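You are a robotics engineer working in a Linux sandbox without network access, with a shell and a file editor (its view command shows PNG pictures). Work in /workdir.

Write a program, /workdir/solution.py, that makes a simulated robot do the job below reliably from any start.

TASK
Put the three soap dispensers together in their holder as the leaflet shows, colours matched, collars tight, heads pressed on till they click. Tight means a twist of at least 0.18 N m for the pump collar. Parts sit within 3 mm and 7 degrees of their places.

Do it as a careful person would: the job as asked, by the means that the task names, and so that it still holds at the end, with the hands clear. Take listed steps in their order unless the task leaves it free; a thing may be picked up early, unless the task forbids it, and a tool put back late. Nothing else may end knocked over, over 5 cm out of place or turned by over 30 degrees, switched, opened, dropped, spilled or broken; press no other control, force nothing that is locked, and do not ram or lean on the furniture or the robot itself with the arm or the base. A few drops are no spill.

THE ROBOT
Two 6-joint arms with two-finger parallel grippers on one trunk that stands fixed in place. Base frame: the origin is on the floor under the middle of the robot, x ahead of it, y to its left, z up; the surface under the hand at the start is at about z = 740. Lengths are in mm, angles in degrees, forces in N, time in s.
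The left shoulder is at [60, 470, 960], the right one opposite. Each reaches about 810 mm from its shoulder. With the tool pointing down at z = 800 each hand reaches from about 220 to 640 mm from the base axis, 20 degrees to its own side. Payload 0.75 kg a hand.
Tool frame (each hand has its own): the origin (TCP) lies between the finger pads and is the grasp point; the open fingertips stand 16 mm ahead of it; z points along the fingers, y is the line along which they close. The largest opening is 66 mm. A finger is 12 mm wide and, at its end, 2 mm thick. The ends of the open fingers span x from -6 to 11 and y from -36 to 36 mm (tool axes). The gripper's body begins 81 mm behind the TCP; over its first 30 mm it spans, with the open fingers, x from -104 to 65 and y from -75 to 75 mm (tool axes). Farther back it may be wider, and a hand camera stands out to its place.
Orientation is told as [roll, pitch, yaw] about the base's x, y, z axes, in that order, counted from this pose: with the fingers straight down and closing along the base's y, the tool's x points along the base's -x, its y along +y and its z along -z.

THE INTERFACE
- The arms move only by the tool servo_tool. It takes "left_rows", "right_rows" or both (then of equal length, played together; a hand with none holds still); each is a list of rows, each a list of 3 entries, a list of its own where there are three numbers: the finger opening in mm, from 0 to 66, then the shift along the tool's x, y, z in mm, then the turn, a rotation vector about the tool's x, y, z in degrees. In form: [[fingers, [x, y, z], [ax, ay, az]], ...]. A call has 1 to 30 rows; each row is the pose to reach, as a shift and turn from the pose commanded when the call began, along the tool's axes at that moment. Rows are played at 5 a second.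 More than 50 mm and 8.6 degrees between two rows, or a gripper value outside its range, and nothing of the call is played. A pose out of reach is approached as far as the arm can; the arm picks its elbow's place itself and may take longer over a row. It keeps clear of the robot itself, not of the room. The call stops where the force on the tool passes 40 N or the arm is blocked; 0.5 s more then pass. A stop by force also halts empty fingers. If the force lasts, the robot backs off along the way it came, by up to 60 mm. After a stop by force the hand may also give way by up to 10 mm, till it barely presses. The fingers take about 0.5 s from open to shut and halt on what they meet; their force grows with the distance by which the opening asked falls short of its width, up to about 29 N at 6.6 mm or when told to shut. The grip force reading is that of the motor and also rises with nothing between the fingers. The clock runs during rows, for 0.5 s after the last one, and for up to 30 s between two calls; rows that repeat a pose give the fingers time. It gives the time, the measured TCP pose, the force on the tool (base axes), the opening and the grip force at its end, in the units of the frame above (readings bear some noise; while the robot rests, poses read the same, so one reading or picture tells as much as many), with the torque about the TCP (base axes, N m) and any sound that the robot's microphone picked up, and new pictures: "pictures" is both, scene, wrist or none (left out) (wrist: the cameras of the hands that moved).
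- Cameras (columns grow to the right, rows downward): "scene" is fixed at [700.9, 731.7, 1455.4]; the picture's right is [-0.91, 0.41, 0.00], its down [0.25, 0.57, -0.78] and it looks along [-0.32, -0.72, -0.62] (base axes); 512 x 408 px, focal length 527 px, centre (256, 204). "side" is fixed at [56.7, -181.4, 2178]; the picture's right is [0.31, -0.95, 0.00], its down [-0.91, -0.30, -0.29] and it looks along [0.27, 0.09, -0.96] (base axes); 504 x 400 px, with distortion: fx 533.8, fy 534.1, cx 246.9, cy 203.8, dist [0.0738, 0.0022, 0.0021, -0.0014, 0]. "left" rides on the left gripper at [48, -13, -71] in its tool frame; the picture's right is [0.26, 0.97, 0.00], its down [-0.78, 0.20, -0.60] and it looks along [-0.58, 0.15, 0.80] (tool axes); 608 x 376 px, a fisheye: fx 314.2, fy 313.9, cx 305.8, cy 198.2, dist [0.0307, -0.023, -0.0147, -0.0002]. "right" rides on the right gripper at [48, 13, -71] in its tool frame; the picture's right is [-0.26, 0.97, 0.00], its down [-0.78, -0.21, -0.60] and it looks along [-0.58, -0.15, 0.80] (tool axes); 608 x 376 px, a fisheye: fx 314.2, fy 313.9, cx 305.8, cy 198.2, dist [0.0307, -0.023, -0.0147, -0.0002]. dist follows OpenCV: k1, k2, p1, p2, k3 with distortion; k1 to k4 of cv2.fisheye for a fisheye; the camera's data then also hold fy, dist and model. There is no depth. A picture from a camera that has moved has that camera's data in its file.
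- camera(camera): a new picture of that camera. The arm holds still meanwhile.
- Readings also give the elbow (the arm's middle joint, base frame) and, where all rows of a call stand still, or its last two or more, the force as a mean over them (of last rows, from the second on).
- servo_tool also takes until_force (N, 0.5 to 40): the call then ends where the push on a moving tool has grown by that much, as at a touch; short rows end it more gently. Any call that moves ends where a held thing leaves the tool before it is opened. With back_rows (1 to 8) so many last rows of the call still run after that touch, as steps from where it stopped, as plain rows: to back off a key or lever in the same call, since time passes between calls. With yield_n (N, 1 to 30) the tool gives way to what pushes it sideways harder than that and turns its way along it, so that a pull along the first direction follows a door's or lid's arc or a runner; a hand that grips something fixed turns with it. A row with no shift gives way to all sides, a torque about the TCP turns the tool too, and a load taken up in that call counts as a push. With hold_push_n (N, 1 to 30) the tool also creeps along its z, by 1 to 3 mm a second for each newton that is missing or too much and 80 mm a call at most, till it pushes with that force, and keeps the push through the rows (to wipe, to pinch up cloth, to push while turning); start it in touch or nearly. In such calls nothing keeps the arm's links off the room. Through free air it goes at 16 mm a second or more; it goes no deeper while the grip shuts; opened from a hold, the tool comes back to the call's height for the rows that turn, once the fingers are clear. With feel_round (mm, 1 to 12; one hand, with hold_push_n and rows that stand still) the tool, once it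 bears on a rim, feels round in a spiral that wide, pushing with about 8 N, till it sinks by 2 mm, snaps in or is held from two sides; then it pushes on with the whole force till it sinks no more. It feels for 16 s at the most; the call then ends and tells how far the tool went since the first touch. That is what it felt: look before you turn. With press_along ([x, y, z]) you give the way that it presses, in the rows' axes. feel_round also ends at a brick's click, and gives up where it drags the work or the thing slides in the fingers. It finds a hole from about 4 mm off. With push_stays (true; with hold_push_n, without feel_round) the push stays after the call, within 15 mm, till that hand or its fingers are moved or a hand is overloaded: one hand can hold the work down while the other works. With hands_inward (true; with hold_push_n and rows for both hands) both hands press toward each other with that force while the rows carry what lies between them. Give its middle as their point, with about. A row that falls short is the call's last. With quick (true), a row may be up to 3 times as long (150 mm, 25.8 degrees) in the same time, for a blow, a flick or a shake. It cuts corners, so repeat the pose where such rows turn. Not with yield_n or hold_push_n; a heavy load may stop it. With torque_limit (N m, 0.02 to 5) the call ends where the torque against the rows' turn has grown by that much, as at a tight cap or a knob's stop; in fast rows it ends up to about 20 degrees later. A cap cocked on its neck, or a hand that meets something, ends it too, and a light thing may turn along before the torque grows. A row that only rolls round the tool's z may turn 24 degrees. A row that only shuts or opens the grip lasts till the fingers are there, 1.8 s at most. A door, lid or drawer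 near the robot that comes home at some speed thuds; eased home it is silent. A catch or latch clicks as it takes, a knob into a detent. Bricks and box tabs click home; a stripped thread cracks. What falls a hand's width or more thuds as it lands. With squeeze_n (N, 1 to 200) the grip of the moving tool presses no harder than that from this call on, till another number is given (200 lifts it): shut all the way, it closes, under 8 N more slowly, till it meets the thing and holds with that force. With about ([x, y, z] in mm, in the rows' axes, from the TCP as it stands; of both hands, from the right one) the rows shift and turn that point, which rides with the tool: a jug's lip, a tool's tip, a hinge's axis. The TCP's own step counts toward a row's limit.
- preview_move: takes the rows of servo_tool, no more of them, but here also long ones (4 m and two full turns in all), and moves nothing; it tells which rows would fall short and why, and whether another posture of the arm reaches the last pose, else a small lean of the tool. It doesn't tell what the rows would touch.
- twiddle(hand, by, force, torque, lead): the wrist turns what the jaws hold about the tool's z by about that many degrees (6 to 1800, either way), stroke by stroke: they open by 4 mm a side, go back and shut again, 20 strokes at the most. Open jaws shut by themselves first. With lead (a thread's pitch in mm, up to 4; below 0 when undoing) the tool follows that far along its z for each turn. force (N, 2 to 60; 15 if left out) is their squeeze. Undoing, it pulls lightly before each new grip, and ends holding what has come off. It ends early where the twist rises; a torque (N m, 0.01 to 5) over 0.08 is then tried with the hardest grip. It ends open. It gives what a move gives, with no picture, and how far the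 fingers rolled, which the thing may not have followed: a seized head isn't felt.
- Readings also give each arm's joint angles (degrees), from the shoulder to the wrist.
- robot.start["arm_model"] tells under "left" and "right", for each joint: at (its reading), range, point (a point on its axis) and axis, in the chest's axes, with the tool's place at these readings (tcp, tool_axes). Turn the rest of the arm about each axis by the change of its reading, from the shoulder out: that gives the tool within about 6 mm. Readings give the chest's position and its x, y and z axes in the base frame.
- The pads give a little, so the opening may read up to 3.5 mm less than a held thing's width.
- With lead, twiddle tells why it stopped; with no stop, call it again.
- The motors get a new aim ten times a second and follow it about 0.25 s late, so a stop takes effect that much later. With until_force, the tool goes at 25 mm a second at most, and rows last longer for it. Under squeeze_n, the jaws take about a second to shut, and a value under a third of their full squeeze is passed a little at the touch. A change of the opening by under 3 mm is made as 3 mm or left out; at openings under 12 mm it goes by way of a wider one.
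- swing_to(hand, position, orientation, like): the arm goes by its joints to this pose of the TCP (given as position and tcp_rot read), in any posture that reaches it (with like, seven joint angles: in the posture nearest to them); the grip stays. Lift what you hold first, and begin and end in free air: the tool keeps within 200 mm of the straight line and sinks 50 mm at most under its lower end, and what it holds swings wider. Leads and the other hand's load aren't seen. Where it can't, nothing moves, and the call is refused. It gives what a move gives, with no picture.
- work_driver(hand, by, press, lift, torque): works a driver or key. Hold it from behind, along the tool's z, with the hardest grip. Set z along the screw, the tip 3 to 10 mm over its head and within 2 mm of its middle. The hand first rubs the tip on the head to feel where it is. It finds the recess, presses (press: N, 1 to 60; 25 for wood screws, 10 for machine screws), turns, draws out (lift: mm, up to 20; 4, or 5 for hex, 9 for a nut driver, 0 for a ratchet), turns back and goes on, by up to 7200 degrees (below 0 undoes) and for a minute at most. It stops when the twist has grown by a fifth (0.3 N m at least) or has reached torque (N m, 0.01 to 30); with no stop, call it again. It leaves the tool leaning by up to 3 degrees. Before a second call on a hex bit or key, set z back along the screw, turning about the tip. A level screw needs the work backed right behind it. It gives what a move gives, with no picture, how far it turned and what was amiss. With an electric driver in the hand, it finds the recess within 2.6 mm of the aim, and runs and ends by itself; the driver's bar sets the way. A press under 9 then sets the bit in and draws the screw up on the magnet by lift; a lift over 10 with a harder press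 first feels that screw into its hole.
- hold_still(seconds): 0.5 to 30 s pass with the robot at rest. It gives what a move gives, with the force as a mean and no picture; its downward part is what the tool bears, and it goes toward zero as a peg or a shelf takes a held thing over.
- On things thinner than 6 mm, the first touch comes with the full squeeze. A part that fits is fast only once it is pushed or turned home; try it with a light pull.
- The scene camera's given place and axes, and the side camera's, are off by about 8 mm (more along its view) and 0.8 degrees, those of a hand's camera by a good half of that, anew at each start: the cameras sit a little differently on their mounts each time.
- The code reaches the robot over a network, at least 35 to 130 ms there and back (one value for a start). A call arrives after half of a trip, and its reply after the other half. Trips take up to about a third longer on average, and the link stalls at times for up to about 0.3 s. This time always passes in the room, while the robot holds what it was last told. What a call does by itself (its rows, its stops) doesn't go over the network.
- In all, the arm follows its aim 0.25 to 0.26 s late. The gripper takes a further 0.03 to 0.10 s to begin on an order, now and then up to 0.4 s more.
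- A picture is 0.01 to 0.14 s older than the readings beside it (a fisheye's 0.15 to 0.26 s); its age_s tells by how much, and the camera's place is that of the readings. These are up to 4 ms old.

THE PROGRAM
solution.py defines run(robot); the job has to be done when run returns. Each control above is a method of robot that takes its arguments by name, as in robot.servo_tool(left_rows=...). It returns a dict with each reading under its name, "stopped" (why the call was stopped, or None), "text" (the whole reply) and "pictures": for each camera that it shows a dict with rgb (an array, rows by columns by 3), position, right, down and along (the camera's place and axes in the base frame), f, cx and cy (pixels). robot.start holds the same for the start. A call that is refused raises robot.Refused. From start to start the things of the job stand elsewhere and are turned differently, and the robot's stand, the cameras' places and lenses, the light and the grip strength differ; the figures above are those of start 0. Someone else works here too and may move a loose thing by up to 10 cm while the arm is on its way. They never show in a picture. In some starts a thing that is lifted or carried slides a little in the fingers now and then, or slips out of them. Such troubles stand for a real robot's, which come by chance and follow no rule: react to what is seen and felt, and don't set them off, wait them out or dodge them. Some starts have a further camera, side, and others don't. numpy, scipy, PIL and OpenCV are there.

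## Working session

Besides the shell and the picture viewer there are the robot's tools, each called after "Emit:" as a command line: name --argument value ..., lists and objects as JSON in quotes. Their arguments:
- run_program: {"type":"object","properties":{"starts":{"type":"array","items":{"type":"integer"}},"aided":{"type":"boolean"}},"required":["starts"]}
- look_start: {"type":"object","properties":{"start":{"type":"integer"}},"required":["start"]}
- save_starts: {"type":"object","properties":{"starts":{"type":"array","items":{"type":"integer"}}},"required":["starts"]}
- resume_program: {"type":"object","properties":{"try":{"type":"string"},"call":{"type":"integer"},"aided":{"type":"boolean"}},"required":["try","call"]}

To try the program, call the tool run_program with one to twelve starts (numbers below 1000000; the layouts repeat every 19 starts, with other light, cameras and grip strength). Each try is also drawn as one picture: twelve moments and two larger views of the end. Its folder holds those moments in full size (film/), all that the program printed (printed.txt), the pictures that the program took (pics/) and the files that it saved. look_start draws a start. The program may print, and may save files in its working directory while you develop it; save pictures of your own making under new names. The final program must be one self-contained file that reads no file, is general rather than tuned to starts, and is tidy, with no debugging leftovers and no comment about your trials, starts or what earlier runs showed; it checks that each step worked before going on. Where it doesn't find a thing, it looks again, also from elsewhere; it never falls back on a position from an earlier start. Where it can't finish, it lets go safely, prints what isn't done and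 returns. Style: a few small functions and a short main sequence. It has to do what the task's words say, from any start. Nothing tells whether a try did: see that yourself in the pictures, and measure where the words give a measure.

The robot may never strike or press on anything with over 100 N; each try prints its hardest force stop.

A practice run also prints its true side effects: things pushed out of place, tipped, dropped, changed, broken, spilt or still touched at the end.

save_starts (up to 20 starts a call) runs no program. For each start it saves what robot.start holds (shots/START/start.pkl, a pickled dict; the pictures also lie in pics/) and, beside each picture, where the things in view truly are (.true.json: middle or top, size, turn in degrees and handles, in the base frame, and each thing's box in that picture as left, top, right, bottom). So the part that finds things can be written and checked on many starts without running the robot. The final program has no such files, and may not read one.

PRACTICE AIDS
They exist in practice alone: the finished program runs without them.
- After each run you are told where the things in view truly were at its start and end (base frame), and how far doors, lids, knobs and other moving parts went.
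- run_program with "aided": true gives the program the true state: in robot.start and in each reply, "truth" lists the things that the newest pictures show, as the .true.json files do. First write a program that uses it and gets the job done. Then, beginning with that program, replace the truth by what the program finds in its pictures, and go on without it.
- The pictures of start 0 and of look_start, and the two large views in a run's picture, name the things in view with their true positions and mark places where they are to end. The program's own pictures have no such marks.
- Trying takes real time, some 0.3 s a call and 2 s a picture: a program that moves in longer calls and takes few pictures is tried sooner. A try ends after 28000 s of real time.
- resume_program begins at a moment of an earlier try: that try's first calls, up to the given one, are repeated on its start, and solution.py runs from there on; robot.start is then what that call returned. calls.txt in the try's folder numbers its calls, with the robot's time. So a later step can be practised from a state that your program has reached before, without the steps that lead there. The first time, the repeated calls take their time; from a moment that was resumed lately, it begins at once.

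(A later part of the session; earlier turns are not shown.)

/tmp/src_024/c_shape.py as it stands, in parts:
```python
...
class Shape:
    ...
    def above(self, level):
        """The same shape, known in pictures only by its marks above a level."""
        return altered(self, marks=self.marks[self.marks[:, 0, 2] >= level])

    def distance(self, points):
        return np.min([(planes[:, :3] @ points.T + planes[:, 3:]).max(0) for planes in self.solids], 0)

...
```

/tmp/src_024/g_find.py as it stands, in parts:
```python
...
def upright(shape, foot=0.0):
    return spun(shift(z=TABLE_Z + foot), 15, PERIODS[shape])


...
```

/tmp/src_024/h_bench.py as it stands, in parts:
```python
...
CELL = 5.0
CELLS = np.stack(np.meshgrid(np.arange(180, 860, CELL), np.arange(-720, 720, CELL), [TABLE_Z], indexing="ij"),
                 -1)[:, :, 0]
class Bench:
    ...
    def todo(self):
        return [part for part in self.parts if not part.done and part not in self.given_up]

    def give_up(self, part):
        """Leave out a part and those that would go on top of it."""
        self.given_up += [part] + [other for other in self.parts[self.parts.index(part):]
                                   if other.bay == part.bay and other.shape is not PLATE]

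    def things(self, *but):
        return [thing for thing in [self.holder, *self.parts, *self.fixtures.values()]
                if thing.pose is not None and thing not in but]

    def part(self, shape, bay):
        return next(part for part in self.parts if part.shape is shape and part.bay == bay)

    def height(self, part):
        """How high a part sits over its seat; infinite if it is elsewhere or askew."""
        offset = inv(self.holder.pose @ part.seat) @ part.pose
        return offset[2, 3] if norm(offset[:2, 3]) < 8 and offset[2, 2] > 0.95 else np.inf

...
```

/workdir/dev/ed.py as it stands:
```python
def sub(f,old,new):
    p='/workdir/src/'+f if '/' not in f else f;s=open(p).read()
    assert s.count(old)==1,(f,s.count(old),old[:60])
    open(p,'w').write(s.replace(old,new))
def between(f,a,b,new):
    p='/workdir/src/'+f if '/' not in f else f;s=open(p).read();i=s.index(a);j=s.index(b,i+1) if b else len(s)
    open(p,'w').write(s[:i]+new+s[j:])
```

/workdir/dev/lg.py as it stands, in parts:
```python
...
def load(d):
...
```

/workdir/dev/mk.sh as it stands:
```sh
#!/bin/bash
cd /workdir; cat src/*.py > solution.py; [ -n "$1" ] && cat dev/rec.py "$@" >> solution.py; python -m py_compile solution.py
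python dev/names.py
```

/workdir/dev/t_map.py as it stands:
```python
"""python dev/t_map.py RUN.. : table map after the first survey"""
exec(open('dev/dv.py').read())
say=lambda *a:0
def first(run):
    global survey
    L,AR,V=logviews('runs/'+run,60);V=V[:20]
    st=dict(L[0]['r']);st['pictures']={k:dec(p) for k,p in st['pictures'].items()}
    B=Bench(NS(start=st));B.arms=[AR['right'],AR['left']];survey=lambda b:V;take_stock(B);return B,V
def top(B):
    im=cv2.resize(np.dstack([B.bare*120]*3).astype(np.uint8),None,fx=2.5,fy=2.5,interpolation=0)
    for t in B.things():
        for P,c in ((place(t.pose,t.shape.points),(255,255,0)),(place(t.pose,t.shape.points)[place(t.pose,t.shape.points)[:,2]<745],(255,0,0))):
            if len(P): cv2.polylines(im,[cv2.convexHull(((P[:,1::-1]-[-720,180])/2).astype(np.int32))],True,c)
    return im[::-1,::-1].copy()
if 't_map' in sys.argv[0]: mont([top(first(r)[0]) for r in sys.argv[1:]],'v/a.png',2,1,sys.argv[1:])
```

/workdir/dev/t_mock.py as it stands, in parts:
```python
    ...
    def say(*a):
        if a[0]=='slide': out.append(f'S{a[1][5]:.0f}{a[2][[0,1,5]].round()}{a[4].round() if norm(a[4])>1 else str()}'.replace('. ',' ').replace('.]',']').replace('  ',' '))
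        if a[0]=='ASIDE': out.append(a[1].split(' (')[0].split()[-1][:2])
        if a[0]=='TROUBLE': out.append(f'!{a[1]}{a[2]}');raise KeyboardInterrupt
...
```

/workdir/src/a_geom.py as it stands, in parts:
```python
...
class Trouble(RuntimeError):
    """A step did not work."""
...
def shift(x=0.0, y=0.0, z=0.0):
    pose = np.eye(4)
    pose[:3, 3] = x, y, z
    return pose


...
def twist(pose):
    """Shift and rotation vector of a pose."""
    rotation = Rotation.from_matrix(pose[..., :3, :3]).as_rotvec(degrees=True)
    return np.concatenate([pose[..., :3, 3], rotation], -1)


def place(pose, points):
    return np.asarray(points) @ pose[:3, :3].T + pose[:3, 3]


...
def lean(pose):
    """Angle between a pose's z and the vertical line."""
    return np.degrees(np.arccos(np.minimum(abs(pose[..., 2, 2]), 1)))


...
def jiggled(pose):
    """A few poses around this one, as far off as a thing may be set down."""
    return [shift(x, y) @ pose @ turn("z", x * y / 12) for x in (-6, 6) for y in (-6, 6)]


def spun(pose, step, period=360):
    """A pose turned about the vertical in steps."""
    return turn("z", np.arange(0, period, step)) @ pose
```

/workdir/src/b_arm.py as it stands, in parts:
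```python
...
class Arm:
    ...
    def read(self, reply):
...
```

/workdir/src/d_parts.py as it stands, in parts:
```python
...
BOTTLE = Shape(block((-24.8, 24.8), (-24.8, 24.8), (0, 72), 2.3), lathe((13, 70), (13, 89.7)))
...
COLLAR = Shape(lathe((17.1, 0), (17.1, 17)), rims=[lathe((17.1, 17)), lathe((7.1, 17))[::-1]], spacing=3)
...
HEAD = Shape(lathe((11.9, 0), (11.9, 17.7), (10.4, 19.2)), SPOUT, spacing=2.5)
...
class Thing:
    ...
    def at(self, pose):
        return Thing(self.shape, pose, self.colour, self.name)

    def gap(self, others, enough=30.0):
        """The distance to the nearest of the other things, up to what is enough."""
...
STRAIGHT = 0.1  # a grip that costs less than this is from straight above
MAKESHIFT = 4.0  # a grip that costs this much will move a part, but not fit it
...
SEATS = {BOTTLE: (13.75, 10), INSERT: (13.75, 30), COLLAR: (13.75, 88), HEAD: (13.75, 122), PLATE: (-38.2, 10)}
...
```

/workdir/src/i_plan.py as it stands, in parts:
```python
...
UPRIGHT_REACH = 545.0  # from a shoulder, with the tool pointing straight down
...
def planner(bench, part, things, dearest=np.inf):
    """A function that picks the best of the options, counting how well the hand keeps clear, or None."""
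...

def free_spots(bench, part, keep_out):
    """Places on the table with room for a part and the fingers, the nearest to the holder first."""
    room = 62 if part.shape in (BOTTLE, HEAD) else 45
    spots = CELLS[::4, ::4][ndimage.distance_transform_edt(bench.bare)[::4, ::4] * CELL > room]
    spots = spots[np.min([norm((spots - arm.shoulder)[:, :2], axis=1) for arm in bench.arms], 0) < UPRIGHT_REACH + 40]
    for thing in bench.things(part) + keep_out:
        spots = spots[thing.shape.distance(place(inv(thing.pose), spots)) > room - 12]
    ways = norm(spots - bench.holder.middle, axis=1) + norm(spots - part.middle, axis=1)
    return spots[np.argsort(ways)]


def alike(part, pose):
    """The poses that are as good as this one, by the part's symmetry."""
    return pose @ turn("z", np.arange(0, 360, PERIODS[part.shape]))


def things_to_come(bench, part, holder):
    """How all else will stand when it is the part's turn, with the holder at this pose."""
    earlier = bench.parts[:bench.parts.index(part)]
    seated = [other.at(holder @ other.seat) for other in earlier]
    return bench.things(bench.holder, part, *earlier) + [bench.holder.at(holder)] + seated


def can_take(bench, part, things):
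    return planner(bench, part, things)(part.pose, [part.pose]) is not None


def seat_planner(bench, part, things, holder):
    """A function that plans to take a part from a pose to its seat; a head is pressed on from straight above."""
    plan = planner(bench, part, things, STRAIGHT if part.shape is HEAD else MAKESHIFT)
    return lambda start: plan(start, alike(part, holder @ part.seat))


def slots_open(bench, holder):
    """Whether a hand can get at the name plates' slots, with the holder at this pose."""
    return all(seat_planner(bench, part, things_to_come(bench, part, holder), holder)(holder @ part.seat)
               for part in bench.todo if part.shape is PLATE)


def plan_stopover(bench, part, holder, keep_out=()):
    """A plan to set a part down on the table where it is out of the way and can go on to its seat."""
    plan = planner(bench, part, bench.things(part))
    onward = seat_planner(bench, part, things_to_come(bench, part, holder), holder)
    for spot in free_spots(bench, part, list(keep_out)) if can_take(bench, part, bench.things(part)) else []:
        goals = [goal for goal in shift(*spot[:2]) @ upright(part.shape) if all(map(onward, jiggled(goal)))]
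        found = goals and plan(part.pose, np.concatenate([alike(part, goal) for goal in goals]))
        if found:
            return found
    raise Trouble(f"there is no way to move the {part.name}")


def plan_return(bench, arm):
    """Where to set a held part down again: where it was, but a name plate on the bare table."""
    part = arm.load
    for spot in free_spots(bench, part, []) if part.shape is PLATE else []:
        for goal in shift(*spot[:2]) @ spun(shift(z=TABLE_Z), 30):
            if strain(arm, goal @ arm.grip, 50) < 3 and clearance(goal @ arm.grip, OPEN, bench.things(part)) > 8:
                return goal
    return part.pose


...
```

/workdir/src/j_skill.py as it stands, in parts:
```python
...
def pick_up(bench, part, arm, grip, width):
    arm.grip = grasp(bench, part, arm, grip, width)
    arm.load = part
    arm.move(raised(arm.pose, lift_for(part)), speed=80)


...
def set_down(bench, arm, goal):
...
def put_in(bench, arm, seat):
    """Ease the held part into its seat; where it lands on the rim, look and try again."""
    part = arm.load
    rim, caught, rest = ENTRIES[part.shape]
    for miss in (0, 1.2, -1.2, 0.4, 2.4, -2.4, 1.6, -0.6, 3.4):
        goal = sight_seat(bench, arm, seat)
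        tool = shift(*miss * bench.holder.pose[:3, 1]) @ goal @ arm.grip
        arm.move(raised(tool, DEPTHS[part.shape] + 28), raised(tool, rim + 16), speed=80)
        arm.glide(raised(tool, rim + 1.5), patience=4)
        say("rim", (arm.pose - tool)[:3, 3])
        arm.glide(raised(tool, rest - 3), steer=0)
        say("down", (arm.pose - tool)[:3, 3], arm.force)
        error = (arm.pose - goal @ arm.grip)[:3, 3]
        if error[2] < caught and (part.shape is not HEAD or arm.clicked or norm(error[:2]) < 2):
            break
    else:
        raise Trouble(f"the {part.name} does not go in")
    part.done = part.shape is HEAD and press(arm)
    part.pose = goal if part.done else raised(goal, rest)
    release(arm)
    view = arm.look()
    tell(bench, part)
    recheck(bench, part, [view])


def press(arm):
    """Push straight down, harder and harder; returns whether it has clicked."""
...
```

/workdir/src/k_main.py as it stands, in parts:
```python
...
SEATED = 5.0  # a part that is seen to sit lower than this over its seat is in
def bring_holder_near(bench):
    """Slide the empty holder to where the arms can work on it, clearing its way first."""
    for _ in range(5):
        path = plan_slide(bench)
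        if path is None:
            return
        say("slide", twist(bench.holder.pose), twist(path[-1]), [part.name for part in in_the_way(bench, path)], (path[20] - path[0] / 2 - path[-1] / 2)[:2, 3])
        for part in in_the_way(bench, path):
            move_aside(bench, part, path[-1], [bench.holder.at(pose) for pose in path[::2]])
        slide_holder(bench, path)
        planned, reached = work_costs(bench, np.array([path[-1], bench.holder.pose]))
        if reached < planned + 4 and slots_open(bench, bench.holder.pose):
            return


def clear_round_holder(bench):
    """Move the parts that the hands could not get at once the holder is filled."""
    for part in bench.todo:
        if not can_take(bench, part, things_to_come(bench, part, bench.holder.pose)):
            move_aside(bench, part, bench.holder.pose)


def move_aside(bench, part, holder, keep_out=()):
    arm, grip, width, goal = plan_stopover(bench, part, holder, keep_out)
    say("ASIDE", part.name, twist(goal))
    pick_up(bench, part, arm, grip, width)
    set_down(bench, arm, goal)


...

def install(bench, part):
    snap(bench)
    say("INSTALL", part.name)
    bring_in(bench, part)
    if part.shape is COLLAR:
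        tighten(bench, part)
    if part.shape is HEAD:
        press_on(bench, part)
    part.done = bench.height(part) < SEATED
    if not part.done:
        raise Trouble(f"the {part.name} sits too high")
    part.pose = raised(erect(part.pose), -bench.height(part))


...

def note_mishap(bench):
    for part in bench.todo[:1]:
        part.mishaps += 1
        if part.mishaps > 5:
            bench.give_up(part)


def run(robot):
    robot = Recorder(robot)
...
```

```bash
cd /workdir && python - <<'E'
exec(open('dev/ed.py').read())
between('i_plan.py','def seat_planner','def slots_open','''def seat_planner(bench, part, things, holder, dearest=MAKESHIFT):
    """A function that plans to take a part from a pose to its seat."""
    plan = planner(bench, part, things, dearest)
    return lambda start: plan(start, alike(part, holder @ part.seat))


''')
between('i_plan.py','def plan_stopover','def plan_return','''def plan_stopover(bench, part, holder, keep_out=(), dearest=MAKESHIFT):
    """A plan to set a part down on the table where it is out of the way and can go on to its seat, or None."""
    plan = planner(bench, part, bench.things(part))
    onward = seat_planner(bench, part, things_to_come(bench, part, holder), holder, dearest)
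    for spot in free_spots(bench, part, list(keep_out)) if can_take(bench, part, bench.things(part)) else []:
        goals = [goal for goal in shift(*spot[:2]) @ upright(part.shape) if all(map(onward, jiggled(goal) + [goal]))]
        found = goals and plan(part.pose, np.concatenate([alike(part, goal) for goal in goals]))
        if found:
            return found
    return None


def plan_move(bench, part):
    """A plan to take a part to its seat, or else to a stopover; a head is best fitted from straight above."""
    for dearest in (STRAIGHT, MAKESHIFT) if part.shape is HEAD else (MAKESHIFT,):
        plan = (seat_planner(bench, part, bench.things(part), bench.holder.pose, dearest)(part.pose)
                or plan_stopover(bench, part, bench.holder.pose, dearest=dearest))
        if plan:
            return plan
    return None


''')
sub('j_skill.py','''        error = (arm.pose - goal @ arm.grip)[:3, 3]
        if error[2] < caught and (part.shape is not HEAD or arm.clicked or norm(error[:2]) < 2):
            break
    else:
        raise Trouble(f"the {part.name} does not go in")
    part.done = part.shape is HEAD and press(arm)
''','''        if part.shape is HEAD and lean(tool) < 8:
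            caught = np.inf if press(arm) else 2
        if (arm.pose - tool)[2, 3] < caught:
            break
    else:
        raise Trouble(f"the {part.name} does not go in")
    part.done = part.shape is HEAD and arm.clicked
''')
between('k_main.py','def move_aside','def install','''def carry(bench, part, plan):
    """Take a part to its seat or to a place on the table, as planned."""
    if not plan:
        raise Trouble(f"there is no way to move the {part.name}")
    arm, grip, width, goal = plan
    if bench.height(part.at(goal)) == np.inf: say("ASIDE", part.name, twist(goal))
    pick_up(bench, part, arm, grip, width)
    if bench.height(part.at(goal)) < np.inf:
        put_in(bench, arm, inv(bench.holder.pose) @ goal)
    else:
        set_down(bench, arm, goal)


def bring_in(bench, part):
    """Take a part to its seat, by way of the table if no one grip will do, until it is seen to sit there."""
    moves = itertools.count(1)
    while bench.height(part) > {COLLAR: 18, HEAD: 13}.get(part.shape, SEATED):
        if next(moves) > 5:
            raise Trouble(f"the {part.name} does not get into its seat")
        carry(bench, part, plan_move(bench, part))


''')
sub('k_main.py','''            move_aside(bench, part, path[-1], [bench.holder.at(pose) for pose in path[::2]])''','''            carry(bench, part, plan_stopover(bench, part, path[-1], map(bench.holder.at, path[::2])))''')
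sub('k_main.py','''            move_aside(bench, part, bench.holder.pose)


def carry''','''            carry(bench, part, plan_stopover(bench, part, bench.holder.pose))


def carry''')
E
dev/mk.sh /dev/null; (timeout 550 python dev/t_mock.py 270 0 023_start13 0 1 2 3 4 5 6 7 8 9 > /tmp/m1.txt 2>&1 &  timeout 550 python dev/t_mock.py 270 0 10 11 12 13 14 15 16 17 18 > /tmp/m2.txt 2>&1; wait); cat /tmp/m1.txt /tmp/m2.txt
```

```text
Traceback (most recent call last):
  File "/workdir/dev/t_mock.py", line 27, in <module>
    try: run(R)
         ~~~^^^
  File "/workdir/src/k_main.py", line 111, in run
    if attempt(assemble, bench):
       ~~~~~~~^^^^^^^^^^^^^^^^^
  File "/workdir/src/k_main.py", line 91, in attempt
    step(bench)
    ~~~~^^^^^^^
  File "/workdir/src/k_main.py", line 67, in assemble
    bring_holder_near(bench)
    ~~~~~~~~~~~~~~~~~^^^^^^^
  File "/workdir/src/k_main.py", line 14, in bring_holder_near
    carry(bench, part, plan_stopover(bench, part, path[-1], map(bench.holder.at, path[::2])))
    ~~~~~^^^^^^^^^^^^^^^^^^^^^^^^^^^^^^^^^^^^^^^^^^^^^^^^^^^^^^^^^^^^^^^^^^^^^^^^^^^^^^^^^^^^
  File "/workdir/src/k_main.py", line 33, in carry
    if bench.height(part.at(goal)) == np.inf: say("ASIDE", part.name, twist(goal))
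       ~~~~~~~~~~~~^^^^^^^^^^^^^^^
  File "/workdir/src/h_bench.py", line 39, in height
    offset = inv(self.holder.pose @ part.seat) @ part.pose
                                    ^^^^^^^^^
AttributeError: 'Thing' object has no attribute 'seat'
Traceback (most recent call last):
  File "/workdir/dev/t_mock.py", line 27, in <module>
    try: run(R)
         ~~~^^^
  File "/workdir/src/k_main.py", line 111, in run
    if attempt(assemble, bench):
       ~~~~~~~^^^^^^^^^^^^^^^^^
  File "/workdir/src/k_main.py", line 91, in attempt
    step(bench)
    ~~~~^^^^^^^
  File "/workdir/src/k_main.py", line 67, in assemble
    bring_holder_near(bench)
    ~~~~~~~~~~~~~~~~~^^^^^^^
  File "/workdir/src/k_main.py", line 14, in bring_holder_near
    carry(bench, part, plan_stopover(bench, part, path[-1], map(bench.holder.at, path[::2])))
    ~~~~~^^^^^^^^^^^^^^^^^^^^^^^^^^^^^^^^^^^^^^^^^^^^^^^^^^^^^^^^^^^^^^^^^^^^^^^^^^^^^^^^^^^^
  File "/workdir/src/k_main.py", line 33, in carry
    if bench.height(part.at(goal)) == np.inf: say("ASIDE", part.name, twist(goal))
       ~~~~~~~~~~~~^^^^^^^^^^^^^^^
  File "/workdir/src/h_bench.py", line 39, in height
    offset = inv(self.holder.pose @ part.seat) @ part.pose
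                                    ^^^^^^^^^
AttributeError: 'Thing' object has no attribute 'seat'
```

```bash
cd /workdir && sed -i 's/bench.height(part.at(goal))/bench.height(altered(part, pose=goal))/' src/k_main.py
dev/mk.sh /dev/null; (timeout 570 python dev/t_mock.py 270 0 023_start13 0 1 2 3 4 5 6 7 8 9 > /tmp/m1.txt 2>&1 &  timeout 570 python dev/t_mock.py 270 0 10 11 12 13 14 15 16 17 18 > /tmp/m2.txt 2>&1; wait); cat /tmp/m1.txt /tmp/m2.txt
```

```text
023_start13 S91[385 -60 -70][80 40] bo he bo he pl pl | 1312 20 s
0 S-88[370 -40 -80] co he pl | 1219 137 s
1 S78[ 400 -200  70][ 0 40] co bo pl pl pl | 1264 22 s
2 S-92[370 -40 -80] he he pl pl | 1201 16 s
3 S-172[370 -40 -90] co he pl pl | 1217 70 s
4 S-93[370 -40 -80][-40  0] co he pl | 1193 77 s
5 S-1[ 430 -160 -10] co he bo bo pl pl pl | 1282 19 s
6 S-119[ 370 -120 -100] bo pl | 1118 11 s
7 S-79[ 370 -120 -80] bo he pl pl | 1171 14 s
8 S-105[370 -40 -90] pl pl | 1231 100 s
9 S-88[370 -40 -80][-40  0] co he he pl pl | 1277 75 s
10 S-92[370 -40 -80] bo co he pl | 1224 20 s
11 S-112[ 370 -20 -110][-40  0] he he he | 1199 164 s
12 S-88[370 -40 -80] bo co he he pl | 1253 96 s
13 S99[385 -40 -80][ 80 -40] bo co he pl | 1278 75 s
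14 S-85[370 -40 -90][-40 40] co he bo he he pl pl | 1352 80 s
```

```bash
cd /workdir && python - <<'E'
exec(open('dev/ed.py').read())
between('i_plan.py','''    for spot in free_spots(bench, part, list(keep_out))''','def plan_move','''    for spot in free_spots(bench, part, list(keep_out)) if can_take(bench, part, bench.things(part)) else []:
        goals = shift(*spot[:2]) @ upright(part.shape) if plan(part.pose, shift(*spot) @ spun(np.eye(4), 15)) else []
        goals = [alike(part, goal) for goal in goals if all(map(onward, [goal] + jiggled(goal)))]
        found = goals and plan(part.pose, np.concatenate(goals))
        if found:
            return found
    return None


''')
E
dev/mk.sh /dev/null; (timeout 570 python dev/t_mock.py 270 1 0 1 2 3 4 5 6 7 8 9 > /tmp/m1.txt 2>&1 &  timeout 570 python dev/t_mock.py 270 1 18 17 16 15 10 11 12 13 14  > /tmp/m2.txt 2>&1; wait); cat /tmp/m1.txt /tmp/m2.txt
```

```text
0 S-88[370 -40 -80] co he pl | 1208 37 s
1 S78[ 400 -200  70][ 0 40] co !there is no way to move the bottle (orange) | 71 19 s
2 S-92[370 -40 -80] he he pl pl | 1194 25 s
3 S-173[370 -40 -90] co he he pl pl | 1274 24 s
4 S-91[370 -40 -80] co he pl | 1189 23 s
5 S0[ 430 -180 -10] co he bo bo pl pl pl | 1290 19 s
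6 S-117[ 370 -120 -100] bo pl | 1112 11 s
7 S-79[ 370 -120 -80] bo he he pl pl | 1239 16 s
8 S-105[ 385 -160 -120] co bo bo | 1176 12 s
9 S-89[370 -40 -80] co co he he pl pl | 1303 22 s
18 S124[ 415 -100 -60][40 40] he he S-89[ 370 -120 -80] he bo he pl pl | 1357 27 s
17 S-54[370 -40 -80] bo he pl | 1202 20 s
16 S-16[ 400 -140  0] pl pl | 1127 13 s
15 S174[370 -40 -90][40 0] bo co he co he he pl | 1335 55 s
10 S-91[370 -40 -80] bo co he pl | 1222 21 s
11 S-111[ 370 -20 -110][-40  0] co he he he | 1236 33 s
12 S-88[370 -40 -80] bo he he pl | 1212 26 s
13 S100[370 -40 -90][80 40] bo bo co he pl | 1305 19 s
14 S-83[370 -40 -90][-40 40] co he bo he he pl | 1321 30 s
```

```bash
cd /workdir && cat dev/t_plan.py | head -30; python - <<'E'
import json,glob,numpy as np
for s in range(19):
    T={}
    for f in glob.glob(f'shots/{s}/pics/*.true.json'):
        J=json.load(open(f))
        for t in (J if isinstance(J,list) else J.get('things',[])): T[t['name']+str(np.round(t['centre'],-1))]=t
    d=[(min(np.hypot(t['centre'][0]-60,t['centre'][1]-y) for y in(470,-470)),t['name'],t['centre']) for t in T.values() if any(k in t['name'] for k in('bottle','head','collar','insert','plate'))]
    d.sort(key=lambda x:-x[0]);print(s,[(round(a),b,c[:2]) for a,b,c in d[:2]])
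E
```

```text
exec(open('dev/t_map.py').read())
import time,json
def truth_bench(s):
    st=pickle.load(open(f'shots/{s}/start.pkl','rb'));B=Bench(NS(start=st));T={}
    for f in glob.glob(f'shots/{s}/pics/*.true.json'):
        for t in json.load(open(f))['things']: T[tuple(t['centre'])]=t
    T=list(T.values())
    for p in [B.holder]+B.parts:
        t=next((t for t in T if p.name.split(' (')[0] in t['name'] and (p.colour=='white' or p.colour in t['name'])),None)
        if t is None: print('   missing',p.name);continue
        T.remove(t);p.pose=shift(*t['centre'][:2],t['foot_top_z'][0])@turn('z',t['yaw'])@shift(y=10.7*(p.shape is HEAD))
    B.parts=[p for p in B.parts if p.pose is not None]
    B.fixtures=[carrier(RACK,[p for p in B.parts if p.shape is INSERT]),carrier(STAND,[p for p in B.parts if p.shape is PLATE])];B.fixtures={f.shape:f for f in B.fixtures}
    B.bare=(CELLS[...,0]>222)&~((CELLS[...,0]>680)&(abs(CELLS[...,1]+60)<200))&(abs(CELLS[...,1])<640)
    return B
for s in map(str,sys.argv[1:]) if len(sys.argv)>1 else range(19):
    B=first(s)[0] if '_' in str(s) else truth_bench(s);t=time.time();out=[]
    try:
        g,way=plan_slide(B);print(s,twist(B.holder.pose)[[0,1,5]].round(),twist(g)[[0,1,5]].round(),len(way),end=' ')
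        for p in way: p.pose=plan_stopover(B,p,g,[B.holder.at(x) for x in sliding(B.holder.pose,g,np.linspace(0,1,10))])[3]
        B.holder.pose=g
        g2,w2=plan_slide(B);out+=['AGAIN']*(not np.allclose(g,g2))+['BLOCKED '+p.name for p in B.parts if not can_take(B,p,things_to_come(B,p,g))]
        for p in B.parts:
            pl=planner(B,p,B.things(p),MAKESHIFT)(p.pose,alike(p,g@p.seat));o=''
            if not pl: pl=plan_stopover(B,p,g);p.pose=pl[3];o=f'{pl[0].side[0]}{lean(pl[1]):.0f}>';pl=planner(B,p,B.things(p),MAKESHIFT)(p.pose,alike(p,g@p.seat))
            out.append(o+(f'{pl[0].side[0]}{lean(pl[1]):.0f}' if pl else 'FAIL'));p.pose=g@p.seat
    except Trouble as e: out.append(str(e))
    print(*out,round(time.time()-t),'s',flush=True)
0 [(648, 'blue bottle', [565.0, -64.0]), (605, 'pump collar', [658.0, -377.0])]
1 [(559, 'green bottle', [459.0, 78.0]), (540, 'green pump head', [342.0, -9.0])]
2 [(604, 'orange bottle', [583.0, 168.0]), (581, 'pump collar', [519.0, -114.0])]
3 [(647, 'green bottle', [598.0, 110.0]), (617, 'pump collar', [596.0, -165.0])]
4 [(696, 'pump collar', [622.0, -60.0]), (693, 'orange bottle', [598.0, 33.0])]
5 [(712, 'orange bottle', [611.0, -19.0]), (618, 'blue bottle', [511.0, 47.0])]
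6 [(558, 'blue bottle', [550.0, 203.0]), (552, 'orange bottle', [477.0, 108.0])]
7 [(648, 'green bottle', [543.0, -38.0]), (614, 'blue bottle', [571.0, 129.0])]
8 [(613, 'orange bottle', [579.0, -143.0]), (610, 'pump collar', [664.0, -384.0])]
9 [(647, 'blue bottle', [615.0, 138.0]), (644, 'pump collar', [569.0, -75.0])]
10 [(681, 'blue bottle', [570.0, -18.0]), (596, 'green bottle', [603.0, 225.0])]
11 [(657, 'blue pump head', [690.0, -285.0]), (598, 'pump collar', [577.0, -169.0])]
12 [(712, 'blue pump head', [744.0, -273.0]), (677, 'green pump head', [610.0, -76.0])]
13 [(668, 'pump collar', [603.0, -81.0]), (644, 'orange bottle', [516.0, -15.0])]
14 [(723, 'blue bottle', [617.0, -9.0]), (678, 'orange bottle', [614.0, 79.0])]
15 [(700, 'pump collar', [621.0, 52.0]), (686, 'pump collar', [616.0, -68.0])]
16 [(641, 'orange bottle', [578.0, 92.0]), (573, 'blue bottle', [479.0, 79.0])]
17 [(691, 'green bottle', [578.0, 13.0]), (677, 'blue bottle', [645.0, 129.0])]
18 [(568, 'pump collar', [626.0, -427.0]), (546, 'orange bottle', [594.0, 357.0])]
```

```bash
cd /workdir && cat dev/t_map.py | tail -25; cat > /tmp/d1.py <<'E'
import sys;sys.argv=['x','270','1','1']
exec(open('dev/t_mock.py').read())
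p=B.part(BOTTLE,'orange');print(twist(p.pose),can_take(B,p,B.things(p)),twist(B.holder.pose))
for t in B.things(): print(t.name,twist(t.pose)[[0,1,5]],round(p.gap([t],200)))
top(B)
E
python /tmp/d1.py
```

```text
"""python dev/t_map.py RUN.. : table map after the first survey"""
exec(open('dev/dv.py').read())
say=lambda *a:0
def first(run):
    global survey
    L,AR,V=logviews('runs/'+run,60);V=V[:20]
    st=dict(L[0]['r']);st['pictures']={k:dec(p) for k,p in st['pictures'].items()}
    B=Bench(NS(start=st));B.arms=[AR['right'],AR['left']];survey=lambda b:V;take_stock(B);return B,V
def top(B):
    im=cv2.resize(np.dstack([B.bare*120]*3).astype(np.uint8),None,fx=2.5,fy=2.5,interpolation=0)
    for t in B.things():
        for P,c in ((place(t.pose,t.shape.points),(255,255,0)),(place(t.pose,t.shape.points)[place(t.pose,t.shape.points)[:,2]<745],(255,0,0))):
            if len(P): cv2.polylines(im,[cv2.convexHull(((P[:,1::-1]-[-720,180])/2).astype(np.int32))],True,c)
    return im[::-1,::-1].copy()
if 't_map' in sys.argv[0]: mont([top(first(r)[0]) for r in sys.argv[1:]],'v/a.png',2,1,sys.argv[1:])
1 S78[ 400 -200  70][ 0 40] co !there is no way to move the bottle (orange) | 71 19 s
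[462. 265. 740.   0.   0. -67.] True [ 403. -195.  740.    0.    0.   70.]
holder [ 403. -195.   70.] 200
bottle (orange) [462. 265. -67.] -2
bottle (green) [467.  80.  -8.] 117
bottle (blue) [545. 234. -82.] 23
pump insert (orange) [ 543. -306.   94.] 200
pump insert (green) [ 546. -351.   94.] 200
pump insert (blue) [ 549. -396.   94.] 200
collar (orange) [ 322. -520. -143.] 200
collar (green) [ 293. -349. -180.] 200
collar (blue) [ 340. -120.  -75.] 200
pump head (orange) [ 281. -143.   -2.] 200
pump head (green) [340.  -8.  92.] 200
pump head (blue) [ 280. -224.   97.] 200
name plate (orange) [353. 128. -94.] 117
name plate (green) [363. 260. -94.] 59
name plate (blue) [357. 193. -94.] 81
None [ 546. -351.  -86.] 200
None [358. 194.  86.] 44
```

```bash
cd /workdir && cat > /tmp/d1.py <<'E'
import sys;sys.argv=['x','270','1','1']
exec(open('dev/t_mock.py').read())
part=B.part(BOTTLE,'orange');h=B.holder.pose
plan = planner(B, part, B.things(part));onward = seat_planner(B, part, things_to_come(B, part, h), h)
for spot in free_spots(B,part,[])[:25]:
    G=shift(*spot[:2]) @ upright(part.shape)
    print(spot,[int(bool(plan(part.pose,alike(part,g)))) for g in G],[sum(bool(onward(j)) for j in [g]+jiggled(g)) for g in G])
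cv2.imwrite('v/a.png',top(B))
E
python /tmp/d1.py
```

```text
1 S78[ 400 -200  70][ 0 40] co !there is no way to move the bottle (orange) | 71 19 s
[440. 160. 740.] [1, 1, 1, 1, 1, 1] [0, 0, 0, 0, 0, 0]
[460. 160. 740.] [1, 1, 1, 1, 1, 1] [0, 0, 0, 0, 0, 0]
[440. 180. 740.] [1, 1, 1, 1, 1, 1] [0, 0, 0, 0, 0, 0]
[460. 180. 740.] [1, 1, 1, 1, 1, 1] [0, 0, 0, 0, 0, 0]
[460. 200. 740.] [1, 1, 1, 1, 1, 1] [0, 0, 0, 0, 0, 0]
[440. 200. 740.] [1, 1, 1, 1, 1, 1] [0, 0, 0, 0, 0, 0]
[480. 160. 740.] [1, 1, 1, 1, 1, 1] [0, 0, 0, 0, 0, 0]
[460. 220. 740.] [1, 1, 1, 1, 1, 1] [0, 0, 0, 0, 0, 0]
[440. 220. 740.] [1, 1, 1, 1, 1, 1] [0, 0, 0, 0, 0, 0]
[500. 160. 740.] [1, 1, 1, 1, 1, 1] [0, 0, 0, 0, 0, 0]
[460. 240. 740.] [1, 1, 1, 1, 1, 1] [0, 0, 0, 0, 0, 0]
[440. 240. 740.] [1, 1, 1, 1, 1, 1] [0, 0, 0, 0, 0, 0]
[460. 260. 740.] [1, 1, 1, 1, 1, 1] [0, 0, 0, 0, 0, 0]
[440. 260. 740.] [1, 1, 1, 1, 1, 1] [0, 0, 0, 0, 0, 0]
[540. 140. 740.] [1, 1, 1, 1, 1, 1] [0, 0, 0, 0, 0, 0]
[460. 280. 740.] [1, 1, 1, 1, 1, 1] [0, 0, 0, 0, 0, 0]
[440. 280. 740.] [1, 1, 1, 1, 1, 1] [0, 0, 0, 0, 0, 0]
[460. 300. 740.] [1, 1, 1, 1, 1, 1] [0, 0, 0, 0, 0, 0]
[440. 300. 740.] [1, 1, 1, 1, 1, 1] [0, 0, 0, 0, 0, 0]
[480. 300. 740.] [1, 1, 1, 1, 1, 1] [0, 0, 0, 0, 0, 0]
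[ 540. -140.  740.] [0, 0, 0, 0, 0, 0] [5, 5, 5, 5, 5, 5]
[ 520. -180.  740.] [0, 0, 0, 0, 0, 0] [5, 5, 5, 5, 5, 5]
[ 540. -160.  740.] [0, 0, 0, 0, 0, 0] [5, 5, 5, 5, 5, 5]
[ 520. -200.  740.] [0, 0, 0, 0, 0, 0] [5, 5, 5, 5, 5, 5]
[460. 320. 740.] [1, 1, 1, 1, 1, 1] [0, 0, 0, 0, 0, 0]
```

View /workdir/v/a.png

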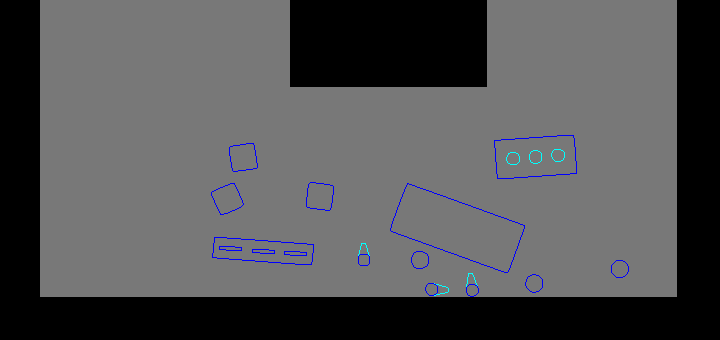

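```bash
cd /workdir && python - <<'E'
exec(open('dev/ed.py').read())
between('i_plan.py','def free_spots','def alike','''def free_spots(bench, part, keep_out):
    """Places on the table with room for a part and the fingers, the handiest first."""
    room = 62 if part.shape in (BOTTLE, HEAD) else 45
    spots = CELLS[::4, ::4][ndimage.distance_transform_edt(bench.bare)[::4, ::4] * CELL > room]
    for thing in bench.things(part) + keep_out:
        spots = spots[thing.shape.distance(place(inv(thing.pose), spots)) > room - 12]
    excess = np.min([norm((spots - arm.shoulder)[:, :2], axis=1) for arm in bench.arms], 0) - UPRIGHT_REACH
    ways = norm(spots - bench.holder.middle, axis=1) + norm(spots - part.middle, axis=1) + 1000 * (excess > 40)
    return [spots[k] for k in np.argsort(ways) if excess[k] < 110]


''')
sub('k_main.py','''def note_mishap(bench):
    for part in bench.todo[:1]:
        part.mishaps += 1
        if part.mishaps > 5:
            bench.give_up(part)
''','''def note_mishap(bench):
    """Let the part in work wait until the others of its kind are in; give it up if it keeps failing."""
    for part in bench.todo[:1]:
        part.mishaps += 1
        if part.mishaps > 5:
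            bench.give_up(part)
    bench.parts.sort(key=lambda part: (list(SEATS).index(part.shape), not part.done, part.mishaps))
''')
E
dev/mk.sh /dev/null; (timeout 570 python dev/t_mock.py 270 2 0 1 2 3 4 5 6 7 8 9 > /tmp/m1.txt 2>&1 &  (timeout 100 python dev/t_mock.py 270 1 1;timeout 470 python dev/t_mock.py 270 2 18 17 16 15 10 11 12 13 14)  > /tmp/m2.txt 2>&1; wait); cat /tmp/m1.txt /tmp/m2.txt
```

```text
0 S-89[370 -40 -80] co he he he he pl | 1301 42 s
1 S79[ 400 -120 -170] he he bo he | 1232 16 s
2 S-92[370 -40 -80] he he pl pl | 1206 70 s
3 S-171[370 -40 -90] co he pl pl | 1220 28 s
4 S-94[ 385 -140 -110][ 0 40] he bo bo he he pl pl | 1276 13 s
5 S-1[ 430 -160 -10] co he bo bo pl pl pl | 1293 18 s
6 S-118[ 370 -120 -100] bo pl | 1114 11 s
7 S-78[ 370 -120 -80] bo pl pl | 1138 12 s
8 S-106[ 385 -140 -90][ 0 40] bo pl | 1088 12 s
9 S-87[370 -40 -80] co he he he pl pl | 1320 28 s
1 S78[ 400 -200  70][ 0 40] co bo pl pl pl | 1266 25 s
18 S120[ 385 -100 180] he he bo he he | 1263 13 s
17 S-55[370 -40 -80] bo he pl | 1182 20 s
16 S-16[ 430 -160 -10] he bo bo pl pl pl | 1272 15 s
15 S174[370 -40 -90][40 0] bo co he he pl | 1282 64 s
10 S-91[370 -40 -80] bo co he pl | 1223 20 s
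11 S-113[ 370 -20 -110][-40  0] he he he | 1204 68 s
12 S-88[370 -40 -80] bo co he he he pl pl | 1325 24 s
13 S99[370 -40 -80][ 80 -40] bo co he he pl | 1311 32 s
14 S-86[355 -40 -90][-40 40] co he bo he he he pl pl | 1366 37 s
```

```bash
cd /workdir && timeout 300 python dev/mock.py 023_start8 | tail -5; cp -r src /tmp/src_025
```

```text
647 960 ASIDE name plate (orange) [ 280. -100.  740.    0.    0.    0.]
704 1040 INSTALL name plate (green)
737 1101 INSTALL name plate (blue)
737 1101 ASIDE name plate (blue) [ 280. -100.  740.    0.    0.   15.]
Not done: nothing
```

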